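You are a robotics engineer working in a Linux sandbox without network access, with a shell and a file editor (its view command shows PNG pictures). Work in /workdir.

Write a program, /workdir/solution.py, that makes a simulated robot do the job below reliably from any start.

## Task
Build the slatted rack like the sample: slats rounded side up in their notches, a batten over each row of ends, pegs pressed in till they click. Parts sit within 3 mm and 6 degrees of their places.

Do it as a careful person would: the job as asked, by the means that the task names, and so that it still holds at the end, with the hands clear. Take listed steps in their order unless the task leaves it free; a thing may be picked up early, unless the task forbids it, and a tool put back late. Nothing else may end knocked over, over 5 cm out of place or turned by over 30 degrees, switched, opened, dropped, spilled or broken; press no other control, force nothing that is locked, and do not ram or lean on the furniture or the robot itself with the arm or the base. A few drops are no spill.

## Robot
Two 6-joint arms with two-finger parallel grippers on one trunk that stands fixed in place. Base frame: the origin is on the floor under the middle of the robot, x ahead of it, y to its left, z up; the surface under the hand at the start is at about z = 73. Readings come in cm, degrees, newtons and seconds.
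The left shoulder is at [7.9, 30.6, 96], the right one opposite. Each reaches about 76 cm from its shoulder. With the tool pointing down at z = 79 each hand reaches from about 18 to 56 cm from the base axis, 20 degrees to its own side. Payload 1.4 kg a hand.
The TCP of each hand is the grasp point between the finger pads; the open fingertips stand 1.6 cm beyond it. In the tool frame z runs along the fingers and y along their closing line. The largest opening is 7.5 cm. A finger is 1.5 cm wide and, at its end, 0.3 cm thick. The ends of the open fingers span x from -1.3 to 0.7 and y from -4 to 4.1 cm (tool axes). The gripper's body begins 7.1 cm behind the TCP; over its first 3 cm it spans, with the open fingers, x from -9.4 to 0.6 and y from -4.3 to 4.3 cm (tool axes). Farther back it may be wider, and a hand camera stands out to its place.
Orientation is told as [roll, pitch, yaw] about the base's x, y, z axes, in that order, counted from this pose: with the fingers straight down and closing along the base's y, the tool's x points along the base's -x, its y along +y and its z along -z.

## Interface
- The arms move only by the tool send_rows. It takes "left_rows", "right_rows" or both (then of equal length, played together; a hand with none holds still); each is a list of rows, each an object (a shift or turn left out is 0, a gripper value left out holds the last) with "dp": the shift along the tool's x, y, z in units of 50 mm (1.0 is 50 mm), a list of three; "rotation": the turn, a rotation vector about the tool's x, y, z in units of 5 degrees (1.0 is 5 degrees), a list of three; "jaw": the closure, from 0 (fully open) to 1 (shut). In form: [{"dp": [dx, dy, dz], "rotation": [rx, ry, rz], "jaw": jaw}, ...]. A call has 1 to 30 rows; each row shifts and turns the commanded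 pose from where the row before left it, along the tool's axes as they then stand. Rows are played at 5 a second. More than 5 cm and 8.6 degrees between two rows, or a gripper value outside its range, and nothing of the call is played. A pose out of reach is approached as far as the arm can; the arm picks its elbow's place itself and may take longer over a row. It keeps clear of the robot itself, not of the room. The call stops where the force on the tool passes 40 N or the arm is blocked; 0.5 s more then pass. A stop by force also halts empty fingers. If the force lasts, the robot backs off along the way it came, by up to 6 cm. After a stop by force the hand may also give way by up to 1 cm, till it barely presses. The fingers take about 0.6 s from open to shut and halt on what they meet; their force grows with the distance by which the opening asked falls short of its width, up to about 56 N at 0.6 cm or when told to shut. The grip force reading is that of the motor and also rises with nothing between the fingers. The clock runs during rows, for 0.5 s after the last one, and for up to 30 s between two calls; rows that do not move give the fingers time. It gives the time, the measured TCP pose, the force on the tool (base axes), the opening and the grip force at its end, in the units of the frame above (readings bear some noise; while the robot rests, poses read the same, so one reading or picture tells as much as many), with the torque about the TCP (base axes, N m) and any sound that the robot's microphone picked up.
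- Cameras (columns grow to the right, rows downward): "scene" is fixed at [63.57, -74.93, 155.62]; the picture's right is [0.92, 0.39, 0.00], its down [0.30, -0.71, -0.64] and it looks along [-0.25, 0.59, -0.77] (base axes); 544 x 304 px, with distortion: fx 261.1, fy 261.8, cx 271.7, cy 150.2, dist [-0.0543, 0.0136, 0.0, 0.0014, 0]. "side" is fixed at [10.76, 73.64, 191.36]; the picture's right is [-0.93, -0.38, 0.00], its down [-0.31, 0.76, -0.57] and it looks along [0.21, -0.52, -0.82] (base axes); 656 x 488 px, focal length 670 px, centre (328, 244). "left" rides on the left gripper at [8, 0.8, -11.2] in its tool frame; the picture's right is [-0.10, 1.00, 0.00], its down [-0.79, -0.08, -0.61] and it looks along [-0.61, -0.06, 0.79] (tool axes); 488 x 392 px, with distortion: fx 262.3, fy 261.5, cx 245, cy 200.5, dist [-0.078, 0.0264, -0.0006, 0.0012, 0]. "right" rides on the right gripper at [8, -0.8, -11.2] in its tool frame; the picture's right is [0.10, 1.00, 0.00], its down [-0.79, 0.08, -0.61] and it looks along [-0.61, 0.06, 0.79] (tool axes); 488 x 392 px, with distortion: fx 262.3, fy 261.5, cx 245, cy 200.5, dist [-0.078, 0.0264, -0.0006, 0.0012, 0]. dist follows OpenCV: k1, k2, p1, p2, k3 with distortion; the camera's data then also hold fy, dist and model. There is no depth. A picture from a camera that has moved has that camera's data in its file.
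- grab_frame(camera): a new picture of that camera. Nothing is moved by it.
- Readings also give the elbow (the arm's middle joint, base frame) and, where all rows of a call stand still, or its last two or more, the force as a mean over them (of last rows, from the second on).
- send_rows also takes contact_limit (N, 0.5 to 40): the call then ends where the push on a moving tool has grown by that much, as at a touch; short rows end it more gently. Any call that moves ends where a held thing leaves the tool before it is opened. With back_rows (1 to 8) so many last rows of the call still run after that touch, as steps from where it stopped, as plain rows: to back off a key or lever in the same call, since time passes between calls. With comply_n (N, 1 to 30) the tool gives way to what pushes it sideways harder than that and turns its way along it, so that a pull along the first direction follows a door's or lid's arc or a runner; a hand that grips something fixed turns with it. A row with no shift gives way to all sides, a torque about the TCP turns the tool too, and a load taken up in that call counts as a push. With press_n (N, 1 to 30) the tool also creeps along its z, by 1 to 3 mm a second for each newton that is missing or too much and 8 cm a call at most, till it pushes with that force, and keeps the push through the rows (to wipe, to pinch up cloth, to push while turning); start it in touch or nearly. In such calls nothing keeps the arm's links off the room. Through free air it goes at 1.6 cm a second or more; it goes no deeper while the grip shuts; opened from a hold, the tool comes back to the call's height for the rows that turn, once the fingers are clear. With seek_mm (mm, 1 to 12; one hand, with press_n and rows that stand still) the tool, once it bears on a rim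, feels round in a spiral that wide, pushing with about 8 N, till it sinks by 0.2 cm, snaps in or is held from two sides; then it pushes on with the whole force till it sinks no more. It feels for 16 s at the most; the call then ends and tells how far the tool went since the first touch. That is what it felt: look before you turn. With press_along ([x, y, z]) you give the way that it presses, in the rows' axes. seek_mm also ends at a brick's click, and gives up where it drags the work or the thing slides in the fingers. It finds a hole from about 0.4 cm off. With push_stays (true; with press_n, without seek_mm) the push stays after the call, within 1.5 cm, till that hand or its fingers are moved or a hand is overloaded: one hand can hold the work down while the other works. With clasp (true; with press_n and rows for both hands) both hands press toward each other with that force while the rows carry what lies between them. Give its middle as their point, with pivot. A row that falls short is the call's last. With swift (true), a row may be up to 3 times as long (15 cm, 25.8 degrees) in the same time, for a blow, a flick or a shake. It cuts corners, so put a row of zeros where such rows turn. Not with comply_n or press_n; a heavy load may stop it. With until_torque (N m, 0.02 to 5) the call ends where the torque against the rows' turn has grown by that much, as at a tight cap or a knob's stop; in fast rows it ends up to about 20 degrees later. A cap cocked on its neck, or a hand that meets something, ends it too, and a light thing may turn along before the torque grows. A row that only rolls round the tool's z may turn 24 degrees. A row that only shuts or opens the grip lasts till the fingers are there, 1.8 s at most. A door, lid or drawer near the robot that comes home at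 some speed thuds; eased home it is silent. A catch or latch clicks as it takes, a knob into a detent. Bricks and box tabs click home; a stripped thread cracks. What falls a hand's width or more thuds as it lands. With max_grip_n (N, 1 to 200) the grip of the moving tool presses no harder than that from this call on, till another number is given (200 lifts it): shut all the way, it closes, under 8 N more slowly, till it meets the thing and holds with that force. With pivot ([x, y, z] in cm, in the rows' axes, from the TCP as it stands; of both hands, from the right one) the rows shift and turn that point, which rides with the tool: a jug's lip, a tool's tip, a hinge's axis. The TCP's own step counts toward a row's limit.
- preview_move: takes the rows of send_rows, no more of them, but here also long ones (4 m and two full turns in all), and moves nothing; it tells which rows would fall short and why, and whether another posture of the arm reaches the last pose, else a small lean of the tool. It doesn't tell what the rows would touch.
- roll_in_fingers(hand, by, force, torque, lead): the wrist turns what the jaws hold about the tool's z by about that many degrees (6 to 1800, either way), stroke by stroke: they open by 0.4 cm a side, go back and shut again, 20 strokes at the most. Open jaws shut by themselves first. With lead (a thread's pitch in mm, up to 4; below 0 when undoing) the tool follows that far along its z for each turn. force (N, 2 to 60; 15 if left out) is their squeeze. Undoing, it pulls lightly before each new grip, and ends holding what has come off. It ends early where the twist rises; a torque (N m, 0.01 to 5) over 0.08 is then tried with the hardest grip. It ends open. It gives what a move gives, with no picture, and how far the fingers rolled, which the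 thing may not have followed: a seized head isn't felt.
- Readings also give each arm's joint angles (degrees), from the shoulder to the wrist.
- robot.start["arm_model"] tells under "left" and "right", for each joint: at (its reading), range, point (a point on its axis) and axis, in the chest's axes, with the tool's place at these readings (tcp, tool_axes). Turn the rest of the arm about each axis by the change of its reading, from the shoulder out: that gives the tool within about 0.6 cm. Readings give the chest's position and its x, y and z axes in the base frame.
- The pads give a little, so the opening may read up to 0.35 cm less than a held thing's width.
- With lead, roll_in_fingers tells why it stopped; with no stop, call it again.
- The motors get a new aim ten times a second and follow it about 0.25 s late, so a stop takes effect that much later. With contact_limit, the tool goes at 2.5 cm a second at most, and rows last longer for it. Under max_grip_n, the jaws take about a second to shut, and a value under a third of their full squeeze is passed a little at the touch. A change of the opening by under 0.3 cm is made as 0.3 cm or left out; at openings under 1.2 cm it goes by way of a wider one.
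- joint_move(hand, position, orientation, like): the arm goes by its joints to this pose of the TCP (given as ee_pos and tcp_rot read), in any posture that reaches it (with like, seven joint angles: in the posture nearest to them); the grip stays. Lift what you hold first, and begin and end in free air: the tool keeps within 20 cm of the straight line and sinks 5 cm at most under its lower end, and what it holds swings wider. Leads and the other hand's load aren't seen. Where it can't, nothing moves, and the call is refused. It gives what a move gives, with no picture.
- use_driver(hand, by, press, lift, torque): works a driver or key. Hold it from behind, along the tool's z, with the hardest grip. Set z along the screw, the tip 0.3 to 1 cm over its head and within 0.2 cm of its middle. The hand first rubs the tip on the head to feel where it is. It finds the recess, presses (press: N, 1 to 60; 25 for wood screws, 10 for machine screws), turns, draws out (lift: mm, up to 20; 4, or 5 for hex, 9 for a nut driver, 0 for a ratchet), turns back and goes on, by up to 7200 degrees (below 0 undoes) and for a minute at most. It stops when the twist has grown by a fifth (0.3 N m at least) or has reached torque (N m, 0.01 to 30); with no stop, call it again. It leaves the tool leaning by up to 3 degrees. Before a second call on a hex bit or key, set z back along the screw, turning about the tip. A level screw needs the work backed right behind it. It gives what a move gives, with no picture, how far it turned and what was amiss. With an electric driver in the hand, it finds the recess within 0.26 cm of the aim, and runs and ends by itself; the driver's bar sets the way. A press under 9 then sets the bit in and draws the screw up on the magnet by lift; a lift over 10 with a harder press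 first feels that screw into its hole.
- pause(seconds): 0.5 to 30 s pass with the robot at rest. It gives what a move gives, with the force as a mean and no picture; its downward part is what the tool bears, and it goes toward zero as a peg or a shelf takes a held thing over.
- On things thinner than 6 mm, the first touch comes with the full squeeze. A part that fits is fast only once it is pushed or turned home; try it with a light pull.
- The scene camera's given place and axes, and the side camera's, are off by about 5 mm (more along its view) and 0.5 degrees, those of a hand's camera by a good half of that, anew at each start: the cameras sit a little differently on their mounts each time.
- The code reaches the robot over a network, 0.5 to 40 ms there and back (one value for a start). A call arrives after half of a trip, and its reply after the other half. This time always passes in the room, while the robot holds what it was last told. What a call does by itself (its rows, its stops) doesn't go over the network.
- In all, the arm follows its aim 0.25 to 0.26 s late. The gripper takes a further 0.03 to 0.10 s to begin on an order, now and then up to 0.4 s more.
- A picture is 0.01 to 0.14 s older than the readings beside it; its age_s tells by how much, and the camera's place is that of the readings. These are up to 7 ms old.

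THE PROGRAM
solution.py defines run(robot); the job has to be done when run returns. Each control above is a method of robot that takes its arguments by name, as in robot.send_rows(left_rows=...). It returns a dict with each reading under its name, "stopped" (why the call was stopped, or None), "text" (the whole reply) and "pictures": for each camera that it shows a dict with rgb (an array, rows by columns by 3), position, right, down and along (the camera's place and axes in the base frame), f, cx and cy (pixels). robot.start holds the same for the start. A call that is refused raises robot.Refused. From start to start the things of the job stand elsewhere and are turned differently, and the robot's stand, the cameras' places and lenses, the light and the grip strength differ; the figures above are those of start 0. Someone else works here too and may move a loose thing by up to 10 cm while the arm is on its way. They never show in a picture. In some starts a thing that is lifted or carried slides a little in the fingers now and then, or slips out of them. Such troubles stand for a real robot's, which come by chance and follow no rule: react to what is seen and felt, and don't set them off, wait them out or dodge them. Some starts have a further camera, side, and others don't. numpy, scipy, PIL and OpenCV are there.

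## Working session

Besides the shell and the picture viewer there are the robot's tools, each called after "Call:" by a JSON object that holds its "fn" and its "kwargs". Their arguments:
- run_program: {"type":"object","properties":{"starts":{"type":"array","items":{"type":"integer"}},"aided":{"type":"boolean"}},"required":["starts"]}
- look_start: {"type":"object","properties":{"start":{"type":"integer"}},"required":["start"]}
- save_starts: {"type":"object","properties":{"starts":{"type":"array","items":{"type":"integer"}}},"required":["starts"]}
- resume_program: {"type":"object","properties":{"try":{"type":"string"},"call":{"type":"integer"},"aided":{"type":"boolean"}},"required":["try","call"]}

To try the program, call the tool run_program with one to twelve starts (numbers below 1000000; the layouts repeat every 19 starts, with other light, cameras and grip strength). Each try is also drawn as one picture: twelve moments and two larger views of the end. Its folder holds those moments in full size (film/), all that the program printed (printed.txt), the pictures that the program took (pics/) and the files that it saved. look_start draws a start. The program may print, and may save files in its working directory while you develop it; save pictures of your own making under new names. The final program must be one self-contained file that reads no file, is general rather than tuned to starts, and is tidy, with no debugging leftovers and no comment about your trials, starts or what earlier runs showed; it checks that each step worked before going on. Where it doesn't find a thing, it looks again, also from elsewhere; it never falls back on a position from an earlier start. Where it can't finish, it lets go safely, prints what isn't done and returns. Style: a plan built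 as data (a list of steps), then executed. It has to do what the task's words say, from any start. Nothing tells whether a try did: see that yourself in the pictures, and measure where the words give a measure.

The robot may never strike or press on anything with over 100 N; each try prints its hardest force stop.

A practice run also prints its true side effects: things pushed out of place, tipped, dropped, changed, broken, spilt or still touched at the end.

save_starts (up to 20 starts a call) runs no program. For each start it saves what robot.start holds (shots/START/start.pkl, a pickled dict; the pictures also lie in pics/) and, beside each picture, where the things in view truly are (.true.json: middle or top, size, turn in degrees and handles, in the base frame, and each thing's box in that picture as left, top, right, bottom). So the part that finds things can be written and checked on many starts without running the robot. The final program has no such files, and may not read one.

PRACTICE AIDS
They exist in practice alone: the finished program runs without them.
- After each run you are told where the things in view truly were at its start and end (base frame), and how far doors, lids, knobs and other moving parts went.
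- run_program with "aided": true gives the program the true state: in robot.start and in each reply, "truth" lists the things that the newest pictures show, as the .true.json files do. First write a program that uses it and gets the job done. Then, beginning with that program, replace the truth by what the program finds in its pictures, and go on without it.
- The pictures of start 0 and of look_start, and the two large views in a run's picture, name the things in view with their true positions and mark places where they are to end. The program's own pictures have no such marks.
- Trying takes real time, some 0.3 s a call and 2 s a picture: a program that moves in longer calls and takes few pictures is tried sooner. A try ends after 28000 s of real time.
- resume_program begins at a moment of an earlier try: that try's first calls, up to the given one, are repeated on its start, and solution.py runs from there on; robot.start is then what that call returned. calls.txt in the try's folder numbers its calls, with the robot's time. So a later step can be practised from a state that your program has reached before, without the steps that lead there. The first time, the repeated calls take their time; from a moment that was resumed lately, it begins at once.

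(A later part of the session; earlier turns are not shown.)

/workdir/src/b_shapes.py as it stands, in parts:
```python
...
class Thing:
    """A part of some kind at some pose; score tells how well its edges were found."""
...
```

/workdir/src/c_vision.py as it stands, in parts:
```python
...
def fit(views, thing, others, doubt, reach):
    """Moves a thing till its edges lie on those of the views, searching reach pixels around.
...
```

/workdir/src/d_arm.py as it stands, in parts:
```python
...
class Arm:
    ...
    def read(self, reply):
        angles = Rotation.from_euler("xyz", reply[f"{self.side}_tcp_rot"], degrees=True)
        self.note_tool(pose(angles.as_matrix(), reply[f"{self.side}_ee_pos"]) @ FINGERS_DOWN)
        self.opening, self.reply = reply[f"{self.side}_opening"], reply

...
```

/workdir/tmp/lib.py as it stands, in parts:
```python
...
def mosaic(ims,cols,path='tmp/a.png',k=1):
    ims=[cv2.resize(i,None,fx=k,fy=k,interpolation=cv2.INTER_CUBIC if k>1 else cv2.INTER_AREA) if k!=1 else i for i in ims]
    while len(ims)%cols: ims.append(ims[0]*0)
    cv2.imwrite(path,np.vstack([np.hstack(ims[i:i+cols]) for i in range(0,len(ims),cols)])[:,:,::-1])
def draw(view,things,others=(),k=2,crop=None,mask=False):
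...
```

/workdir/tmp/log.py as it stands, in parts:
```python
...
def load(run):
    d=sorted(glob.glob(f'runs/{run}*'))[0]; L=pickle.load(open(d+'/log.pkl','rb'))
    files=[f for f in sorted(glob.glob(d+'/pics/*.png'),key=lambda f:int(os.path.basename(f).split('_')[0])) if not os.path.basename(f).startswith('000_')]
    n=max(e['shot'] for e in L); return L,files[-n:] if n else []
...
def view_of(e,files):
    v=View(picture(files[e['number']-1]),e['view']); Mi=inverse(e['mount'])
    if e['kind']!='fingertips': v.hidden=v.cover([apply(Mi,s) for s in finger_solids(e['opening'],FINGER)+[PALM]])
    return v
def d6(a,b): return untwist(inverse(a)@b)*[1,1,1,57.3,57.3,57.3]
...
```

```bash
cd /workdir && python tmp/log.py 012 list 17 125 peck seated fetch setback push batten built | grep -v "built.*score=0.[6-9]" | grep -v "built.*score=0.0" | cut -c1-200; python tmp/log.py 012 list 50 50 send; python tmp/log.py 012 list 92 95 fit; python tmp/log.py 012 list 104 111 fit steer; python tmp/log.py 012 show 54 95 107 109 110 111 k=1 cols=3
```

```text
22 peck miss=[[-0.13, -0.03, 0.47], [-0.14, -0.04, 0.69]]
23 seated miss=[[-0.02, 0.05, 0.17], [-0.02, 0.06, 0.08]]
23 fetch side=right cost=0.0 along=-4 lean=22
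29 peck miss=[[-0.14, -0.01, 0.5], [-0.14, 0.03, 0.66]]
30 seated miss=[[0.02, 0.06, -0.01], [0.02, 0.05, 0.02]]
30 fetch side=right cost=0.25 along=-4 lean=22
36 peck miss=[[-0.17, 0.04, 0.37], [-0.17, 0.03, 0.41]]
37 seated miss=[[0.08, 0.05, 0.0], [0.08, 0.04, 0.07]]
37 fetch side=left cost=2.0 along=-4 lean=32
44 peck miss=[[0.35, -0.33, 1.4], [0.34, -0.16, 1.83]]
47 peck miss=[[-0.22, -0.03, 0.74], [-0.22, 0.05, 0.82]]
48 seated miss=[[0.01, -0.03, 0.0], [0.01, -0.05, 0.1]]
48 fetch side=right cost=0.0 along=-4 lean=22
50 setback why=right arm stopped: stopped in row 8 (right hand): the held thing left the tool; the commanded pose is now the measured one
58 built name=slat 3 from the right score=1.0
58 built name=slat 6 from the right score=0.13
58 built name=slat 7 from the right score=0.12
58 built name=slat 8 from the right score=0.12
58 built name=slat 9 from the right score=0.14
58 built name=far batten score=0.15
58 built name=near batten score=0.2
58 built name=far right peg score=0.26
58 built name=near right peg score=0.31
58 built name=near left peg score=0.11
58 fetch side=right cost=0.0 along=-4 lean=22
64 peck miss=[[-0.15, -0.02, 0.43], [-0.15, -0.05, 0.58]]
65 seated miss=[[0.06, 0.0, 0.05], [0.06, -0.05, 0.08]]
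65 fetch side=right cost=0.0 along=-4 lean=22
72 peck miss=[[-0.15, 0.04, 0.43], [-0.15, 0.03, 0.58]]
73 seated miss=[[0.05, 0.06, -0.0], [0.05, 0.0, 0.05]]
73 fetch side=left cost=0.0 along=-4 lean=22
79 peck miss=[[-0.1, 0.03, 0.59], [-0.1, 0.03, 0.55]]
80 seated miss=[[0.01, 0.05, -0.02], [0.01, 0.05, 0.12]]
80 fetch side=left cost=0.0 along=-4 lean=22
87 peck miss=[[-0.21, 0.04, 0.5], [-0.21, 0.03, 0.51]]
88 seated miss=[[0.02, 0.05, -0.02], [0.02, 0.03, 0.08]]
88 fetch side=left cost=0.76 along=-4 lean=22
94 peck miss=[[-0.15, -0.01, 0.42], [-0.15, 0.06, 0.8]]
95 setback why=the slat 9 from the right is not to be seen
103 built name=slat 3 from the right score=1.0
103 built name=far batten score=0.15
103 built name=near batten score=0.12
103 built name=far right peg score=0.22
103 built name=far left peg score=0.1
103 built name=near right peg score=0.23
103 built name=near left peg score=0.11
103 fetch side=right cost=1.88 along=-10.5 lean=20
109 batten miss=[[-4.58, 0.01, -0.02], [-4.59, 0.01, -0.02]]
109 push side=left cost=1.5 yaw=0 lean=30 point=[2.81, 11.6, 3.53] way=[1.0, 0.0, 0.0] length=3.93
110 batten miss=[[-4.59, 0.02, -0.04], [-4.61, 0.02, -0.05]]
111 setback why=the frame is not where it was
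119 built name=near batten score=0.17
119 built name=far right peg score=0.29
119 built name=far left peg score=0.16
119 built name=near right peg score=0.3
119 built name=near left peg score=0.14
119 push side=right cost=1.0 yaw=0 lean=20 point=[3.38, -11.6, 3.41] way=[1.0, 0.0, 0.0] length=2.26
120 batten miss=[[-4.55, 0.02, -0.19], [0.2, -0.32, 0.01]]
121 setback why=the frame is not where it was
50 send right 8 t235.8 [ 55.62 -41.24  74.91] o3.28 F[0.3, 0.5, 0.1] 
50 send right 5 t237.3 [ 55.26 -41.27  74.84] o3.28 F[1.2, 0.6, -2.1] 
50 send right 3 t238.5 [ 55.34 -41.25  74.89] o3.28 F[2.4, -0.6, -0.7] 
50 send right 6 t240.2 [ 55.51 -41.31  74.6 ] o3.28 F[0.9, -0.4, 0.3] 
50 send right 3 t241.5 [ 55.44 -41.18  74.52] o1.88 F[-1.1, 0.7, 2.1] 
50 send right 9 t243.4 [ 55.49 -41.22  77.8 ] o0.0 F[-0.9, 0.4, -1.6] ['stopped in row 8 (right hand): the held thing left the tool; the commanded pose is now the measured one']
50 send right 4 t244.7 [ 55.1  -41.02  80.71] o0.0 F[-0.9, 0.1, -1.5] 
50 send right 5 t246.9 [ 55.14 -41.04  83.42] o0.0 F[0.1, 0.3, -1.3] 
50 send right 14 t250.3 [ 28.16 -36.11 100.18] o0.0 F[1.3, -1.4, 0.2] 
50 send left 2 t251.2 [ 28.33  36.08 100.1 ] o1.78 F[0.5, -1.1, 1.0] 
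50 send right 3 t252.3 [ 26.03 -40.03 100.09] o0.0 F[2.5, -1.3, 1.2] 
92 fit frame 0.74 d[-0.13 -0.03 -0.12  0.13 -0.06 -0.02] at [50.6  -6.59 73.09]
92 fit green slat 0.81 d[-0.05 -0.    0.05 -0.01 -0.03 -0.03] at [50.32  7.02 78.29]
93 fit frame 0.67 d[-0.02 -0.02 -0.   -0.03  0.   -0.03] at [50.58 -6.61 73.09]
93 fit green slat 0.71 d[-0.03  0.    0.02 -0.02  0.09 -0.01] at [50.61  6.77 77.15]
94 fit frame 0.62 d[ 0.02  0.04  0.   -0.05  0.1   0.08] at [50.6  -6.57 73.09]
94 fit green slat 0.21 d[ 0.01  0.    0.02  0.   -0.11  0.03] at [49.99  6.84 75.29]
94 fit green slat 0.42 d[ 0.    0.04  0.19 -0.08 -0.94  0.2 ] at [49.99  6.88 75.47]
95 fit frame 0.52 d[ 0.03 -0.02  0.08 -0.02 -0.16 -0.22] at [50.64 -6.58 73.17]
95 fit green slat 0.01 d[ 0.01 -0.01  0.62 -1.21  3.43 -0.43] at [50.22  6.84 75.55]
104 fit batten 0.84 d[-0.34 -0.03 -0.23  0.02  1.19  0.34] at [35.19 -4.77 73.12]
105 fit batten 0.85 d[ 0.21  0.09  0.2   0.01 -0.35 -0.14] at [35.28 -4.98 73.31]
106 fit batten 1.00 d[ 0.13  0.02  0.06 -0.17 -0.01 -0.28] at [35.48 -5.04 77.78]
107 fit frame 0.72 d[ 0.01  0.16  0.09  0.82  0.81 -0.06] at [50.64 -6.35 73.15]
107 fit batten 0.88 d[-0.02 -0.01 -0.02  0.02  0.09  0.01] at [54.81 -6.58 78.71]
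107 steer miss=[[0.04, -0.27, 1.82], [-0.08, -0.27, 2.44]]
108 fit frame 0.70 d[ 0.06  0.04  0.09  0.14 -0.13 -0.01] at [50.7  -6.31 73.23]
108 fit batten 0.73 d[-0.03 -0.01 -0.03  0.05  0.06  0.  ] at [54.8  -6.18 76.5 ]
108 steer miss=[[-0.04, 0.07, -0.19], [-0.03, 0.07, -0.18]]
109 fit frame 0.62 d[-0.09  0.1  -0.04 -0.11  0.05  0.09] at [50.6  -6.21 73.2 ]
109 fit batten 0.70 d[-0.01 -0.09 -0.02  0.01  0.    0.03] at [54.65 -6.13 76.13]
110 fit frame 0.39 d[-0.08 -0.4  -0.05 -0.7  -0.11  0.26] at [50.53 -6.61 73.15]
110 fit batten 0.77 d[-0.02 -0.01 -0.02  0.17 -0.02  0.02] at [54.56 -6.46 76.06]
111 fit frame 0.23 d[ 0.41  0.12 -0.26  0.86 -0.12  0.05] at [50.93 -6.48 72.88]
```

View /workdir/tmp/a.png

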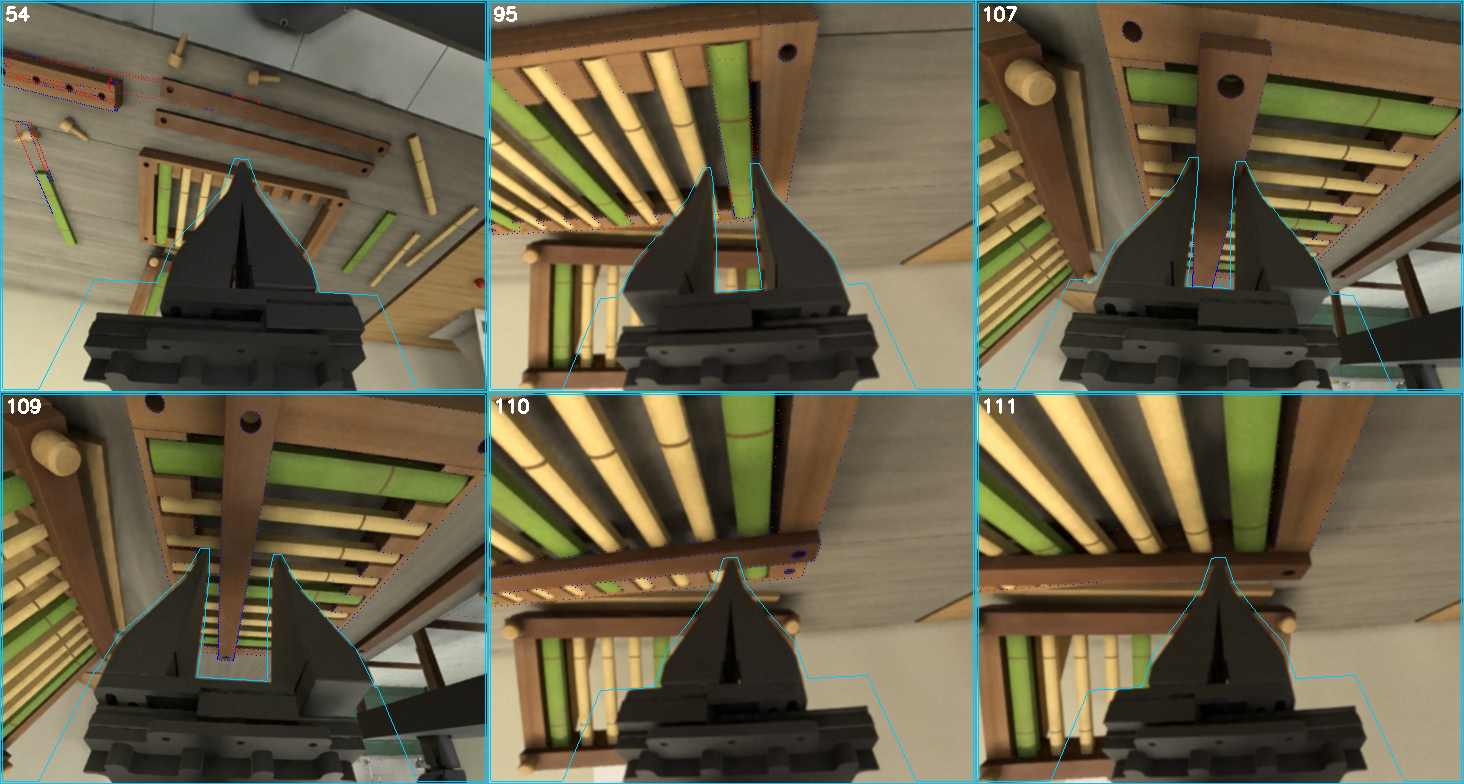

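```bash
cd /workdir && cat > tmp/g3.py <<'EOF'
exec(open('/workdir/tmp/log.py').read().split("if __name__")[0])
L,files=load('012'); ims=[]; done=set()
for e in L:
    if e['tag']=='fit' and e['number'] in(94,95,23) and 'slat' in e['kind'] and e['number'] not in done:
        done.add(e['number']); v=view_of(e,files); others=[Thing(*o) for o in e['others']]
        ims.append(draw(v,[Thing(e['kind'],e['guess'])],others,4,(180,20,310,280),True)); print(v.cast)
        for r in (4,7,10):
            t=fit([v],Thing(e['kind'],e['guess']),others,(.2,.2,.2,1,1,1),r); print(e['number'],r,round(t.score,2),d6(e['guess'],t.pose))
mosaic(ims,3)
EOF
python tmp/g3.py
```

```text
[0.02 0.11]
23 4 0.47 [-0.02  0.05  0.12  0.03  0.24  0.03]
23 7 0.61 [-0.02  0.05  0.11  0.03  0.19  0.02]
23 10 0.55 [-0.07  0.05  0.11 -0.02  0.01  0.01]
[0.07 0.14]
94 4 0.53 [ 0.03  0.04  0.16 -0.01 -0.97  0.25]
94 7 0.53 [ 0.03  0.04  0.17 -0.01 -0.96  0.25]
94 10 0.6 [ 0.04  0.03  0.15  0.   -1.02  0.27]
[0.07 0.15]
95 4 0.15 [ 0.03 -0.06  0.12 -0.    0.38 -0.15]
95 7 0.44 [ 0.03 -0.06  0.09  0.    0.15 -0.04]
95 10 0.24 [-0.06 -0.05  0.19 -0.01  0.54 -0.17]
```

View /workdir/tmp/a.png

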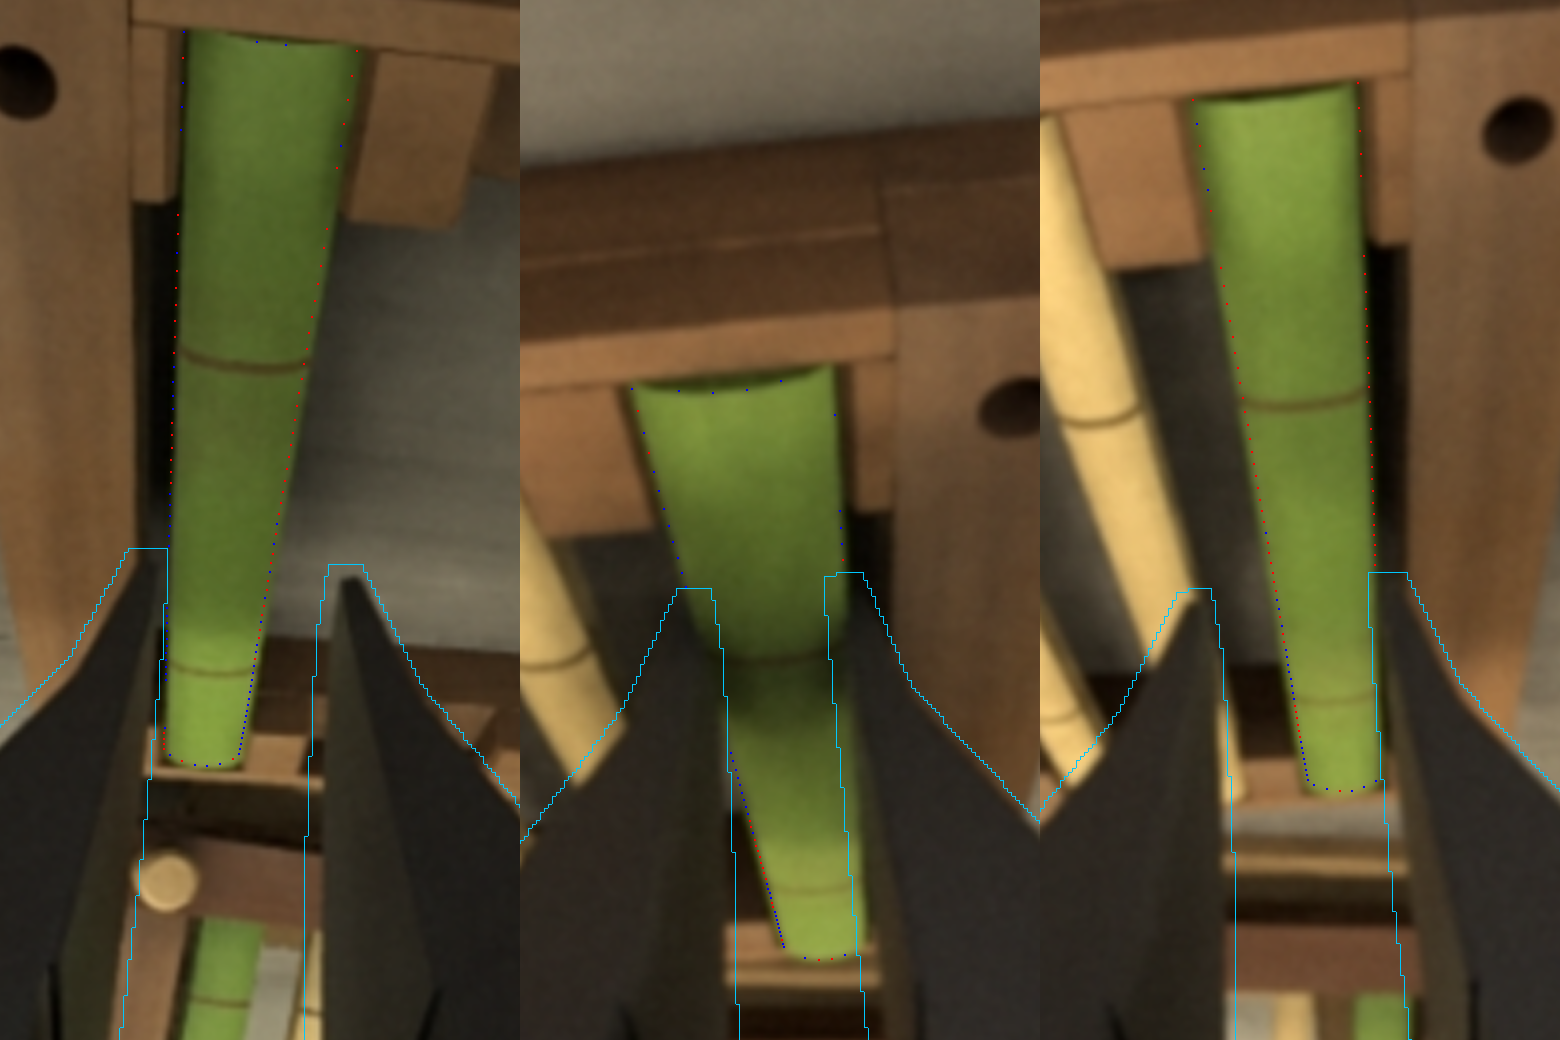

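```bash
cd /workdir && ls && wc -l src/*.py && cat src/a_base.py src/b_shapes.py
```

```text
devlib.py
exp1.py
exp2.py
exp3.py
exp4.py
exp5.py
exp6.py
exp7.py
kin.py
pics
runs
shots
solution.py
src
start0
tmp
vis0.py
vis1.py
   73 src/a_base.py
  140 src/b_shapes.py
  247 src/c_vision.py
  239 src/d_arm.py
  294 src/e_bench.py
  448 src/f_steps.py
   23 src/g_plan.py
   30 src/x_dev.py
 1494 total
"""Builds the slatted rack: nine slats, two battens, four pegs.

Lengths are in cm. A pose is a 4 x 4 matrix. The hand cameras find every part by fitting
its drawing to the edges in a picture, and steer it to its place relative to the frame.
"""
import itertools

import cv2
import numpy as np
from scipy.optimize import least_squares
from scipy.spatial import ConvexHull
from scipy.spatial.transform import Rotation

norm = np.linalg.norm


class Setback(Exception):
    """A step did not work out; it may be tried again."""


# ---------------------------------------------------------------- poses

def pose(rotation=np.eye(3), position=(0, 0, 0)):
    matrix = np.eye(4)
    matrix[:3, :3], matrix[:3, 3] = rotation, position
    return matrix


def shift(x=0.0, y=0.0, z=0.0):
    return pose(position=(x, y, z))


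def twist(vector):
    """The pose for a shift (first three numbers) and a rotation vector (last three)."""
    return pose(cv2.Rodrigues(np.array(vector[3:], float))[0], vector[:3])


def turn(axis, degrees):
    return twist(np.radians(degrees) * np.eye(6)[3 + "xyz".index(axis)])


def untwist(matrix):
    return np.r_[matrix[:3, 3], Rotation.from_matrix(matrix[:3, :3]).as_rotvec()]


def inverse(matrix):
    return pose(matrix[:3, :3].T, -matrix[:3, :3].T @ matrix[:3, 3])


def apply(matrix, points):
    return np.asarray(points, float) @ matrix[:3, :3].T + matrix[:3, 3]


def squared_up(rotation):
    left, _, right = np.linalg.svd(rotation)
    return left @ right


def heading(matrix):
    return np.degrees(np.arctan2(matrix[1, 0], matrix[0, 0]))


def blend(start, end, share):
    return start @ twist(untwist(inverse(start) @ end) * share)


FINGERS_DOWN = pose(np.diag([-1.0, 1.0, -1.0]))


def hand_pose(position, yaw=0.0, lean=0.0, roll=0.0):
    """A tool pose; with a positive lean the fingers point ahead and the camera sinks."""
    return shift(*position) @ turn("z", yaw) @ turn("y", -lean) @ turn("x", roll) @ FINGERS_DOWN


# ---------------------------------------------------------------- drawings of the parts

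class Shape:
    """Convex solids of one colour, with points along their edges and holes (x, y, z, radius)."""

    def __init__(self, solids, colour, holes=(), gap=0.5):
        self.colour, self.holes = np.log(colour), holes
        self.solids, self.corners = solids, np.vstack(solids)
        faces, points, tangents = [], [], []
        for corners in map(np.array, solids):
            hull = ConvexHull(corners)
            faces.append(np.unique(hull.equations.round(6), axis=0))
            for i, triangle in enumerate(hull.simplices):
                for k, j in enumerate(hull.neighbors[i]):
                    if i < j and norm(hull.equations[i] - hull.equations[j]) > 1e-4:
                        a, b = corners[np.delete(triangle, k)]
                        count = int(norm(b - a) / gap + 0.7)
                        points += [a + (b - a) * (n + 0.5) / count for n in range(count)]
                        tangents += [(b - a) / norm(b - a)] * count
        for (x, y, z, radius), angle in itertools.product(holes, np.arange(16) * np.pi / 8):
            points.append((x + radius * np.cos(angle), y + radius * np.sin(angle), z))
            tangents.append((-np.sin(angle), np.cos(angle), 0))
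        self.points, self.tangents = np.array(points), np.array(tangents)
        self.faces = faces
        self.bounds = np.array([(np.min(solid, 0), np.max(solid, 0)) for solid in solids])

    def cast(self, origin, rays):
        """How far each ray goes to the shape, the normal there, and whether it is in a hole."""
        depth, normal = np.full(len(rays), np.inf), np.zeros((len(rays), 3))
        slabs = (self.bounds - origin).astype(np.float32)[..., None] / rays.T.astype(np.float32)
        near, far = slabs.min(1).max(1), slabs.max(1).min(1)
        for faces, passing in zip(self.faces, (near <= far) & (far > 0)):
            i = np.flatnonzero(passing)
            if len(i):
                slope = rays[i] @ faces[:, :3].T
                reach = -(faces[:, :3] @ origin + faces[:, 3]) / slope
                entries = np.where(slope < 0, reach, -np.inf)
                entry, leave = entries.max(1), np.where(slope > 0, reach, np.inf).min(1)
                hit = (0 < entry) & (entry < leave) & (entry < depth[i])
                depth[i[hit]], normal[i[hit]] = entry[hit], faces[entries[hit].argmax(1), :3]
        spot = origin + np.minimum(depth, 1e3)[:, None] * rays
        hollow = np.zeros(len(rays), bool)
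        for x, y, z, radius in self.holes:
            hollow |= (norm(spot[:, :2] - (x, y), axis=1) < radius) & (abs(spot[:, 2] - z) < 0.01)
        return depth, normal, hollow


def box(xs, ys, zs):
    return np.array(list(itertools.product(xs, ys, zs)), float)


def turned(*profile):
    """A solid turned about x from (x, radius) pairs."""
    angles = np.arange(20) * np.pi / 10
    return np.array([(x, r * np.cos(a), r * np.sin(a)) for x, r in profile for a in angles])


TABLE_COLOUR, HOLE_COLOUR = np.log((140, 135, 120)), np.log((35, 24, 16))
FRAME_HALF, FRAME_TOP, NOTCH_FLOOR, NOTCH_PITCH = (10.0, 17.6), 3.0, 1.75, 3.359
HOLE_X, HOLE_Y = 8.6, 16.32
SLAT_HALF, SLAT_TOP, BATTEN_HALF, BATTEN_TOP = 9.3, 1.2, 17.6, 1.1
PEG_HEAD, PEG_TIP, PEG_RADIUS = 0.7, 3.5, 0.9
WIDTH = {"green slat": 2.0, "pale slat": 1.3, "batten": 2.4, "peg": 2 * PEG_RADIUS}
PATTERN = (["green slat"] + ["pale slat"] * 3) * 2 + ["green slat"]
NOTCH_Y = (np.arange(len(PATTERN)) - len(PATTERN) // 2) * NOTCH_PITCH


def frame_shape():
    (half_x, half_y), rail, wall, bar = FRAME_HALF, 7.2, 9.425, 15.05
    halves = np.array([WIDTH[kind] / 2 + 0.07 for kind in PATTERN])
    solids = []
    for s in (-1, 1):
        solids.append(box((-half_x, half_x), (s * bar, s * half_y), (0, FRAME_TOP)))
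        solids.append(box((s * rail, s * half_x), (-bar, bar), (0, NOTCH_FLOOR)))
        solids.append(box((s * wall, s * half_x), (-bar, bar), (NOTCH_FLOOR, FRAME_TOP)))
        for tooth in zip(np.r_[-bar, NOTCH_Y + halves], np.r_[NOTCH_Y - halves, bar]):
            crown = tooth + np.array([0.12, -0.12]) * (np.abs(tooth) < bar)
            solids.append(np.vstack([box((s * rail, s * wall), tooth, (NOTCH_FLOOR, FRAME_TOP - 0.18)),
                                     box((s * rail, s * wall), crown, [FRAME_TOP])]))
    holes = [(x, y, FRAME_TOP, 0.45) for x in (-HOLE_X, HOLE_X) for y in (-HOLE_Y, HOLE_Y)]
    return Shape(solids, (150, 105, 68), holes, gap=0.7)


def slat_shape(width, colour, side=0.85):
    across = np.linspace(-1, 1, 7)
    outline = [(-1, 0), (1, 0)] + list(zip(across, SLAT_TOP - (SLAT_TOP - side) * across ** 2))
    corners = [(x, y * width / 2, z) for x in (-SLAT_HALF, SLAT_HALF) for y, z in outline]
    return Shape([corners], colour, gap=0.3)


def batten_shape(hole=0.48):
    half = WIDTH["batten"] / 2
    solid = box((-BATTEN_HALF, BATTEN_HALF), (-half, half), (0, BATTEN_TOP))
    return Shape([solid], (130, 88, 65), [(x, 0, BATTEN_TOP, hole) for x in (-HOLE_Y, HOLE_Y)], 0.4)


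def peg_shape(top=0.7, chamfer=0.3, under=PEG_HEAD, shank=0.39, taper=0.5, tip=0.22):
    head = turned((-PEG_HEAD, top), (chamfer - PEG_HEAD, PEG_RADIUS), (under, PEG_RADIUS))
    stem = turned((under, shank), (PEG_TIP - taper, shank), (PEG_TIP, tip))
    return Shape([head, stem], (190, 150, 95), gap=0.15)


SHAPES = {"frame": frame_shape(), "batten": batten_shape(), "peg": peg_shape(),
          "green slat": slat_shape(WIDTH["green slat"], (120, 150, 55)),
          "pale slat": slat_shape(WIDTH["pale slat"], (215, 195, 130))}


def finger_solids(opening, sections):
    """Both fingers, from their cross sections (z, far x, near x, inner y, outer y)."""
    rings = [box(xs, ys, [z]) for z, xs, ys in ((s[0], s[1:3], s[3:]) for s in sections)]
    pieces = [np.vstack(pair) + (0, opening / 2, 0) for pair in zip(rings, rings[1:])]
    return pieces + [piece * (1, -1, 1) for piece in pieces]


def fingertips_shape():
    shape = Shape(finger_solids(FULL_OPENING, FINGER[:3]), (45, 45, 43), gap=0.2)
    low = shape.points[:, 2] > -2.2
    shape.points, shape.tangents = shape.points[low], shape.tangents[low]
    return shape


FULL_OPENING = 7.5
FINGER = [(1.6, -0.62, 0.6, 0, 0.27), (-1.14, -2.67, 0.67, 0, 0.69), (-3.5, -4.56, 0.62, 0.13, 1.7),
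          (-4.8, -5.6, 0.6, 0.2, 2.35), (-6.4, -7, 0.6, 0.3, 2.5)]
PALM = box((-9.4, 0.6), (-4.4, 4.4), (-10.1, -6.4))
SHAPES["fingertips"] = fingertips_shape()


class Thing:
    """A part of some kind at some pose; score tells how well its edges were found."""

    def __init__(self, kind, where, score=0.0, certainty=None):
        self.kind, self.pose, self.score, self.certainty = kind, where, score, certainty
        self.shape = SHAPES[kind]

    @property
    def centre(self):
        return self.pose[:3, 3]
```

```bash
cd /workdir && cat src/c_vision.py
```

```text
# ---------------------------------------------------------------- seeing

GAMMA, LUMA = 2.2, np.float32([0.3, 0.59, 0.11])
OPPONENT = np.array([[0.33, 0.45, 0.22], [1.3, -1.3, 0], [0.65, 0.65, -1.3]])
TABLE_HUE = OPPONENT[1:] @ TABLE_COLOUR


def camera_pose(picture):
    axes = np.c_[picture["right"], picture["down"], picture["along"]]
    return pose(squared_up(axes), picture["position"])


class View:
    """A picture with its lens and the pose that it was taken from."""

    def __init__(self, picture, where):
        self.pose = where
        rgb = picture["rgb"].astype(np.float32) + 4
        self.layers = cv2.GaussianBlur(np.dstack([rgb, (rgb @ LUMA) ** GAMMA]), (0, 0), 0.6)
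        self.image = self.layers[..., :3]
        self.focal = np.array([picture["f"], picture.get("fy", picture["f"])])
        self.middle = np.array([picture["cx"], picture["cy"]])
        self.lens = np.array(picture.get("dist", np.zeros(5)), float)
        self.hidden = self.cover([])
        hue, light = np.log(self.image[::4, ::4]) @ OPPONENT[1:].T, self.image[::4, ::4, 1]
        grey = (norm(hue - TABLE_HUE, axis=2) < 0.35) & (70 < light) & (light < 240)
        self.cast = np.median(hue[grey], axis=0) - TABLE_HUE if grey.any() else 0

    def hues(self, colours):
        """The hues of colours in this picture, without its colour cast."""
        return np.log(colours) @ OPPONENT[1:].T - self.cast

    def cover(self, solids):
        """A mask of the picture's rim and of what these solids (in camera axes) cover."""
        mask = np.ones(self.image.shape[:2], np.uint8)
        mask[1:-1, 1:-1] = 0
        for corners in solids:
            if corners[:, 2].max() > 3:
                cv2.fillConvexPoly(mask, cv2.convexHull(self.pixels(corners).astype(np.int32)), 1)
        return cv2.dilate(mask, np.ones((5, 5), np.uint8))

    def pixels(self, points):
        x, y = (points[:, :2] / np.maximum(points[:, 2:], 0.5)).T
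        k1, k2, p1, p2, k3 = self.lens
        r2 = x * x + y * y
        gain = 1 + np.polyval([k3, k2, k1, 0], np.minimum(r2, 3))
        return self.middle + self.focal * np.c_[x * gain + 2 * p1 * x * y + p2 * (r2 + 2 * x * x),
                                                y * gain + 2 * p2 * x * y + p1 * (r2 + 2 * y * y)]

    def rays(self, pixels):
        """World directions through these pixels, one unit deep along the camera's axis."""
        flat = cv2.undistortPoints(((pixels - self.middle) / self.focal)[:, None], np.eye(3),
                                   self.lens)[:, 0]
        return np.c_[flat, np.ones(len(flat))] @ self.pose[:3, :3].T + 1e-9

    def shows(self, points):
        """Which of these points (in camera axes) are in the clear part of the picture."""
        column, row = np.clip(self.pixels(points), 0, np.array(self.hidden.shape[::-1]) - 1).T
        ahead = (points[:, 2] > 3) & (norm(points[:, :2], axis=1) < 1.5 * points[:, 2])
        return ahead & (self.hidden[row.astype(int), column.astype(int)] == 0)

    def sample(self, pixels):
        return cv2.remap(self.layers, pixels.astype(np.float32), None, cv2.INTER_LINEAR,
                         borderMode=cv2.BORDER_REPLICATE)


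def paint(things, origin, rays):
    """The depth and the (logarithmic) colour expected along each ray."""
    depth, colour = np.full(len(rays), np.inf), np.tile(TABLE_COLOUR, (len(rays), 1))
    for thing in things:
        rotation = thing.pose[:3, :3]
        reach, normal, hollow = thing.shape.cast((origin - thing.centre) @ rotation, rays @ rotation)
        shade = np.log(0.55 + 0.6 * (normal @ rotation[2]).clip(0, 0.75))
        own = np.where(hollow[:, None], HOLE_COLOUR, thing.shape.colour + shade[:, None])
        colour[reach < depth] = own[reach < depth]
        depth = np.minimum(depth, reach)
    return depth, colour


def image_edges(view, thing, index):
    """Where these edge points of a thing fall in a view, and the direction across each edge."""
    seen_from = inverse(view.pose) @ thing.pose
    points = thing.shape.points[index]
    pixels = view.pixels(apply(seen_from, points))
    along = view.pixels(apply(seen_from, points + 0.02 * thing.shape.tangents[index])) - pixels
    length = norm(along, axis=1) + 1e-9
    return pixels, np.c_[-along[:, 1], along[:, 0]] / length[:, None], length / 0.02


def expected_edges(view, thing, others):
    """The edge points of a thing that should show in a view, with the colour step at each
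    and the side (-1, 1, or 0 for both) on which the thing's own hue lies."""
    points = apply(inverse(view.pose) @ thing.pose, thing.shape.points)
    index = np.flatnonzero(view.shows(points))
    if not len(index):
        return index, None, None
    pixels, across, scale = image_edges(view, thing, index)
    probes = pixels + np.array([-2.0, -0.05, 0.05, 2.0])[:, None, None] * across
    depth, colour = paint([thing, *others], view.pose[:3, 3], view.rays(probes.reshape(-1, 2)))
    depth, colour = depth.reshape(4, -1), colour.reshape(4, -1, 3)
    step = (colour[3] - colour[0]) @ OPPONENT.T
    tints = norm(np.diff(colour, axis=0) @ OPPONENT[1:].T, axis=2)
    light = np.exp(GAMMA * colour @ LUMA)
    jumps = abs(np.diff(light, axis=0)) / light.max(0)
    alone = (jumps[0] + jumps[2] < np.maximum(jumps[1], 0.3)) & (tints[0] + tints[2] < tints[1] + 0.35)
    new_hue = norm(step[:, 1:], axis=1) > 0.12
    plain = (new_hue & (tints[1] > 0.1)) | ((jumps[1] > 0.45) & (new_hue | (abs(step[:, 0]) > 0.2)))
    in_front = abs(depth[1:3].min(0) - points[index, 2]) < 0.25
    keep = plain & alone & in_front & (scale > 2)
    own = norm((colour - thing.shape.colour) @ OPPONENT[1:].T, axis=2) < 0.01
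    step *= np.where(new_hue[:, None], (0.3, 1, 1), (1, 0, 0))
    return index[keep], step[keep], (new_hue * (1.0 * own[3] - own[0]))[keep]


def summit(curves, weights):
    """The place (in samples, with its fraction) and height of each curve's best local peak."""
    before, here, after = curves[:, :-2], curves[:, 1:-1], curves[:, 2:]
    heights = here * (here >= before) * (here >= after)
    rows, best = np.arange(len(curves)), (heights * weights[..., 1:-1]).argmax(1)
    fraction = (before - after) / np.minimum(before - 2 * here + after, -1e-9) / 2
    return best + 1 + fraction[rows, best].clip(-1, 1), (heights * (weights[..., 1:-1] > 0))[rows, best]


def find_edges(view, thing, pixels, across, steps, sides, reach):
    """How far across each expected edge the picture has such a step; nan where it has none.

    Colour picks the edge; brightness, which is sharper, places it wherever it changes too.
    """
    offsets = np.arange(-reach - 2, reach + 2.01, 0.5)
    line = pixels[:, None] + offsets[:, None] * across[:, None]
    along = np.c_[across[:, 1], -across[:, 0]][:, None]
    profile = sum(view.sample(line + k * along) for k in (-1, 0, 1)) / 3
    slope, offsets = profile[:, 2:] - profile[:, :-2], offsets[1:-1]
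    level = cv2.blur(profile[:, 1:-1], (9, 1), borderType=cv2.BORDER_REPLICATE)
    sought = steps / norm(steps, axis=1, keepdims=True) @ OPPONENT
    match = (slope[..., :3] / level[..., :3] * sought[:, None]).sum(2)
    weights = np.exp(-0.6 * (offsets / reach) ** 2)
    if thing.kind == "fingertips":
        match = abs(match)
    else:
        strange = norm(view.hues(profile[..., :3]) - OPPONENT[1:] @ thing.shape.colour, axis=2)
        match = np.maximum(match, 0.6 * (strange[:, :-2] - strange[:, 2:]) * sides[:, None])
        inner = np.where(sides[:, None] > 0, np.roll(strange, -4, 1), np.roll(strange, 4, 1))[:, 1:-1]
        weights = weights * (0.3 + np.exp(-(inner / 0.3) ** 2))
    place, height = summit(match, weights)
    polarity = np.where(steps[:, 1:].any(1)[:, None], np.sign(slope[..., 3]), np.sign(steps[:, :1]))
    contrast = slope[..., 3] * polarity / level[np.arange(len(place)), place.astype(int), 3:]
    apart = np.arange(len(offsets)) - place[:, None]
    sharp_place, sharpness = summit(contrast, (1 - (apart / 4.5) ** 2).clip(0))
    found = offsets[0] + np.where(sharpness > 0.1, sharp_place, place) / 2
    return np.where(height > 0.02, found, np.nan)


def fit(views, thing, others, doubt, reach):
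    """Moves a thing till its edges lie on those of the views, searching reach pixels around.

    doubt tells how far it may be off along (cm) and about (degrees) its own axes. The score is
    the share of the expected edges that is found, in the direction where that share is least.
    """
    guess, prior = thing.pose, np.diag((np.array(doubt) * np.repeat([1, np.pi / 180], 3)) ** -2.0)
    thing = Thing(thing.kind, guess)
    reaches = [r for r in (20, 14, 10, 7, 4) if r <= reach] + [3, 2]
    for turn_number, reach in enumerate(reaches):
        if turn_number % 3 == 0 or reach == 2:
            expected = [(view, *expected_edges(view, thing, others)) for view in views]
            expected = [entry for entry in expected if len(entry[1])]
        if sum(len(entry[1]) for entry in expected) < 12:
            return Thing(thing.kind, guess)
        slopes, offsets = [], []
        for view, index, steps, sides in expected:
            pixels, across, _ = image_edges(view, thing, index)
            offsets.append(find_edges(view, thing, pixels, across, steps, sides, reach))
            seen_from, points = inverse(view.pose) @ thing.pose, thing.shape.points[index]
            moved = [view.pixels(apply(seen_from @ twist(1e-4 * e), points)) for e in np.eye(6)]
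            slopes.append(((np.array(moved) - pixels) * across).sum(2).T / 1e-4)
        slopes, offsets = np.vstack(slopes), np.concatenate(offsets)
        found, offsets = np.isfinite(offsets), np.nan_to_num(offsets)
        so_far, step = untwist(inverse(guess) @ thing.pose), np.zeros(6)
        for width in np.geomspace(0.5 * reach, max(0.5, 0.12 * reach), 5):
            weighted = slopes.T * (found / (1 + ((offsets - slopes @ step) / width) ** 2))
            step = np.linalg.solve(weighted @ slopes + prior, weighted @ offsets - prior @ so_far)
        thing.pose = thing.pose @ twist(step)
    agreeing = slopes[found & (abs(offsets - slopes @ step) < 0.9)]
    thing.certainty = agreeing.T @ agreeing
    shares = np.linalg.solve(slopes.T @ slopes + prior, thing.certainty + prior)
    thing.score = min(np.linalg.eigvals(shares).real.min(), len(agreeing) / len(slopes))
    return thing


def likeness(view, kind):
    """For each pixel: from 1 for the colour of this kind of part to -1 for another."""
    hue, wanted = view.hues(view.image) - TABLE_HUE, OPPONENT[1:] @ SHAPES[kind].colour - TABLE_HUE
    amount = hue @ wanted / (wanted @ wanted)
    aside = abs(hue @ (wanted[1], -wanted[0])) / (wanted @ wanted) / np.maximum(amount, 0.7)
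    like = ((amount - 0.35) / 0.25).clip(0, 1) * ((0.6 - aside) / 0.2).clip(0, 1)
    if kind == "pale slat":
        like[view.image[..., 1] > 235] = 1
    return 2 * like - 1


def floor_grid(region, cell, height):
    xs, ys = (np.arange(low, high, cell) for low, high in region)
    return np.stack(np.meshgrid(xs, ys, [height], indexing="ij"), -1)[:, :, 0]


def chart(view, values, grid, others):
    """Per-pixel values laid out on a grid of points; 0 where these are hidden or out of view."""
    seen_from = inverse(view.pose)
    taken = [apply(seen_from @ thing.pose, solid) for thing in others for solid in thing.shape.solids]
    values = (values * (view.hidden + view.cover(taken) == 0)).astype(np.float32)
    points = apply(seen_from, grid.reshape(-1, 3))
    pixels = view.pixels(points).astype(np.float32).reshape(*grid.shape[:2], 2)
    return cv2.remap(values, pixels, None, cv2.INTER_LINEAR) * view.shows(points).reshape(grid.shape[:2])


def stencil(kind, yaw, cell):
    """A kind's outline from above, as weights that are positive in it and negative around it."""
    half = int((norm(SHAPES[kind].corners[:, :2], axis=1).max() + 1.2) / cell)
    inside = np.zeros((2 * half + 1, 2 * half + 1), np.uint8)
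    for solid in SHAPES[kind].solids:
        outline = (apply(turn("z", yaw), solid)[:, 1::-1] / cell + half) * 16
        cv2.fillConvexPoly(inside, cv2.convexHull(outline.astype(np.int32)), 1, shift=4)
    distance = cv2.distanceTransform(1 - inside, cv2.DIST_L2, 3) * cell
    around = (distance > 0.2) & (distance < 1.1)
    return ((inside / inside.sum() - around / around.sum()) / 2).astype(np.float32)


def spot(views, kind, others, height, region, most):
    """Likely places of a kind of part within region (xs, ys), as (x, y, yaw, likelihood)."""
    cell, yaws = {"frame": (0.5, range(-45, 46, 3)), "batten": (0.4, range(-90, 90, 2)),
                  "peg": (0.2, range(0, 360, 15))}.get(kind, (0.3, range(-90, 90, 3)))
    grid = floor_grid(region, cell, height)
    votes = np.array([chart(view, likeness(view, kind), grid, others) for view in views])
    weights = [(30 / norm(grid - view.pose[:3, 3], axis=2)) ** 6 for view in views] * (votes != 0)
    votes = ((votes * weights).sum(0) / (weights.sum(0) + 1e-9)).astype(np.float32)
    scores = np.array([cv2.filter2D(votes, -1, stencil(kind, yaw, cell), borderType=0) for yaw in yaws])
    best, places = scores.max(0), []
    while len(places) < most and best.max() > 0.3:
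        i, j = np.unravel_index(best.argmax(), best.shape)
        x, y, yaw = *grid[i, j, :2], yaws[scores[:, i, j].argmax()]
        places.append((x, y, yaw, best[i, j]))
        local = apply(inverse(shift(x, y) @ turn("z", yaw)), grid)
        best[(abs(local) < abs(SHAPES[kind].corners).max(0) + (1.0, 0.6, np.inf)).all(2)] = 0
    return places
```

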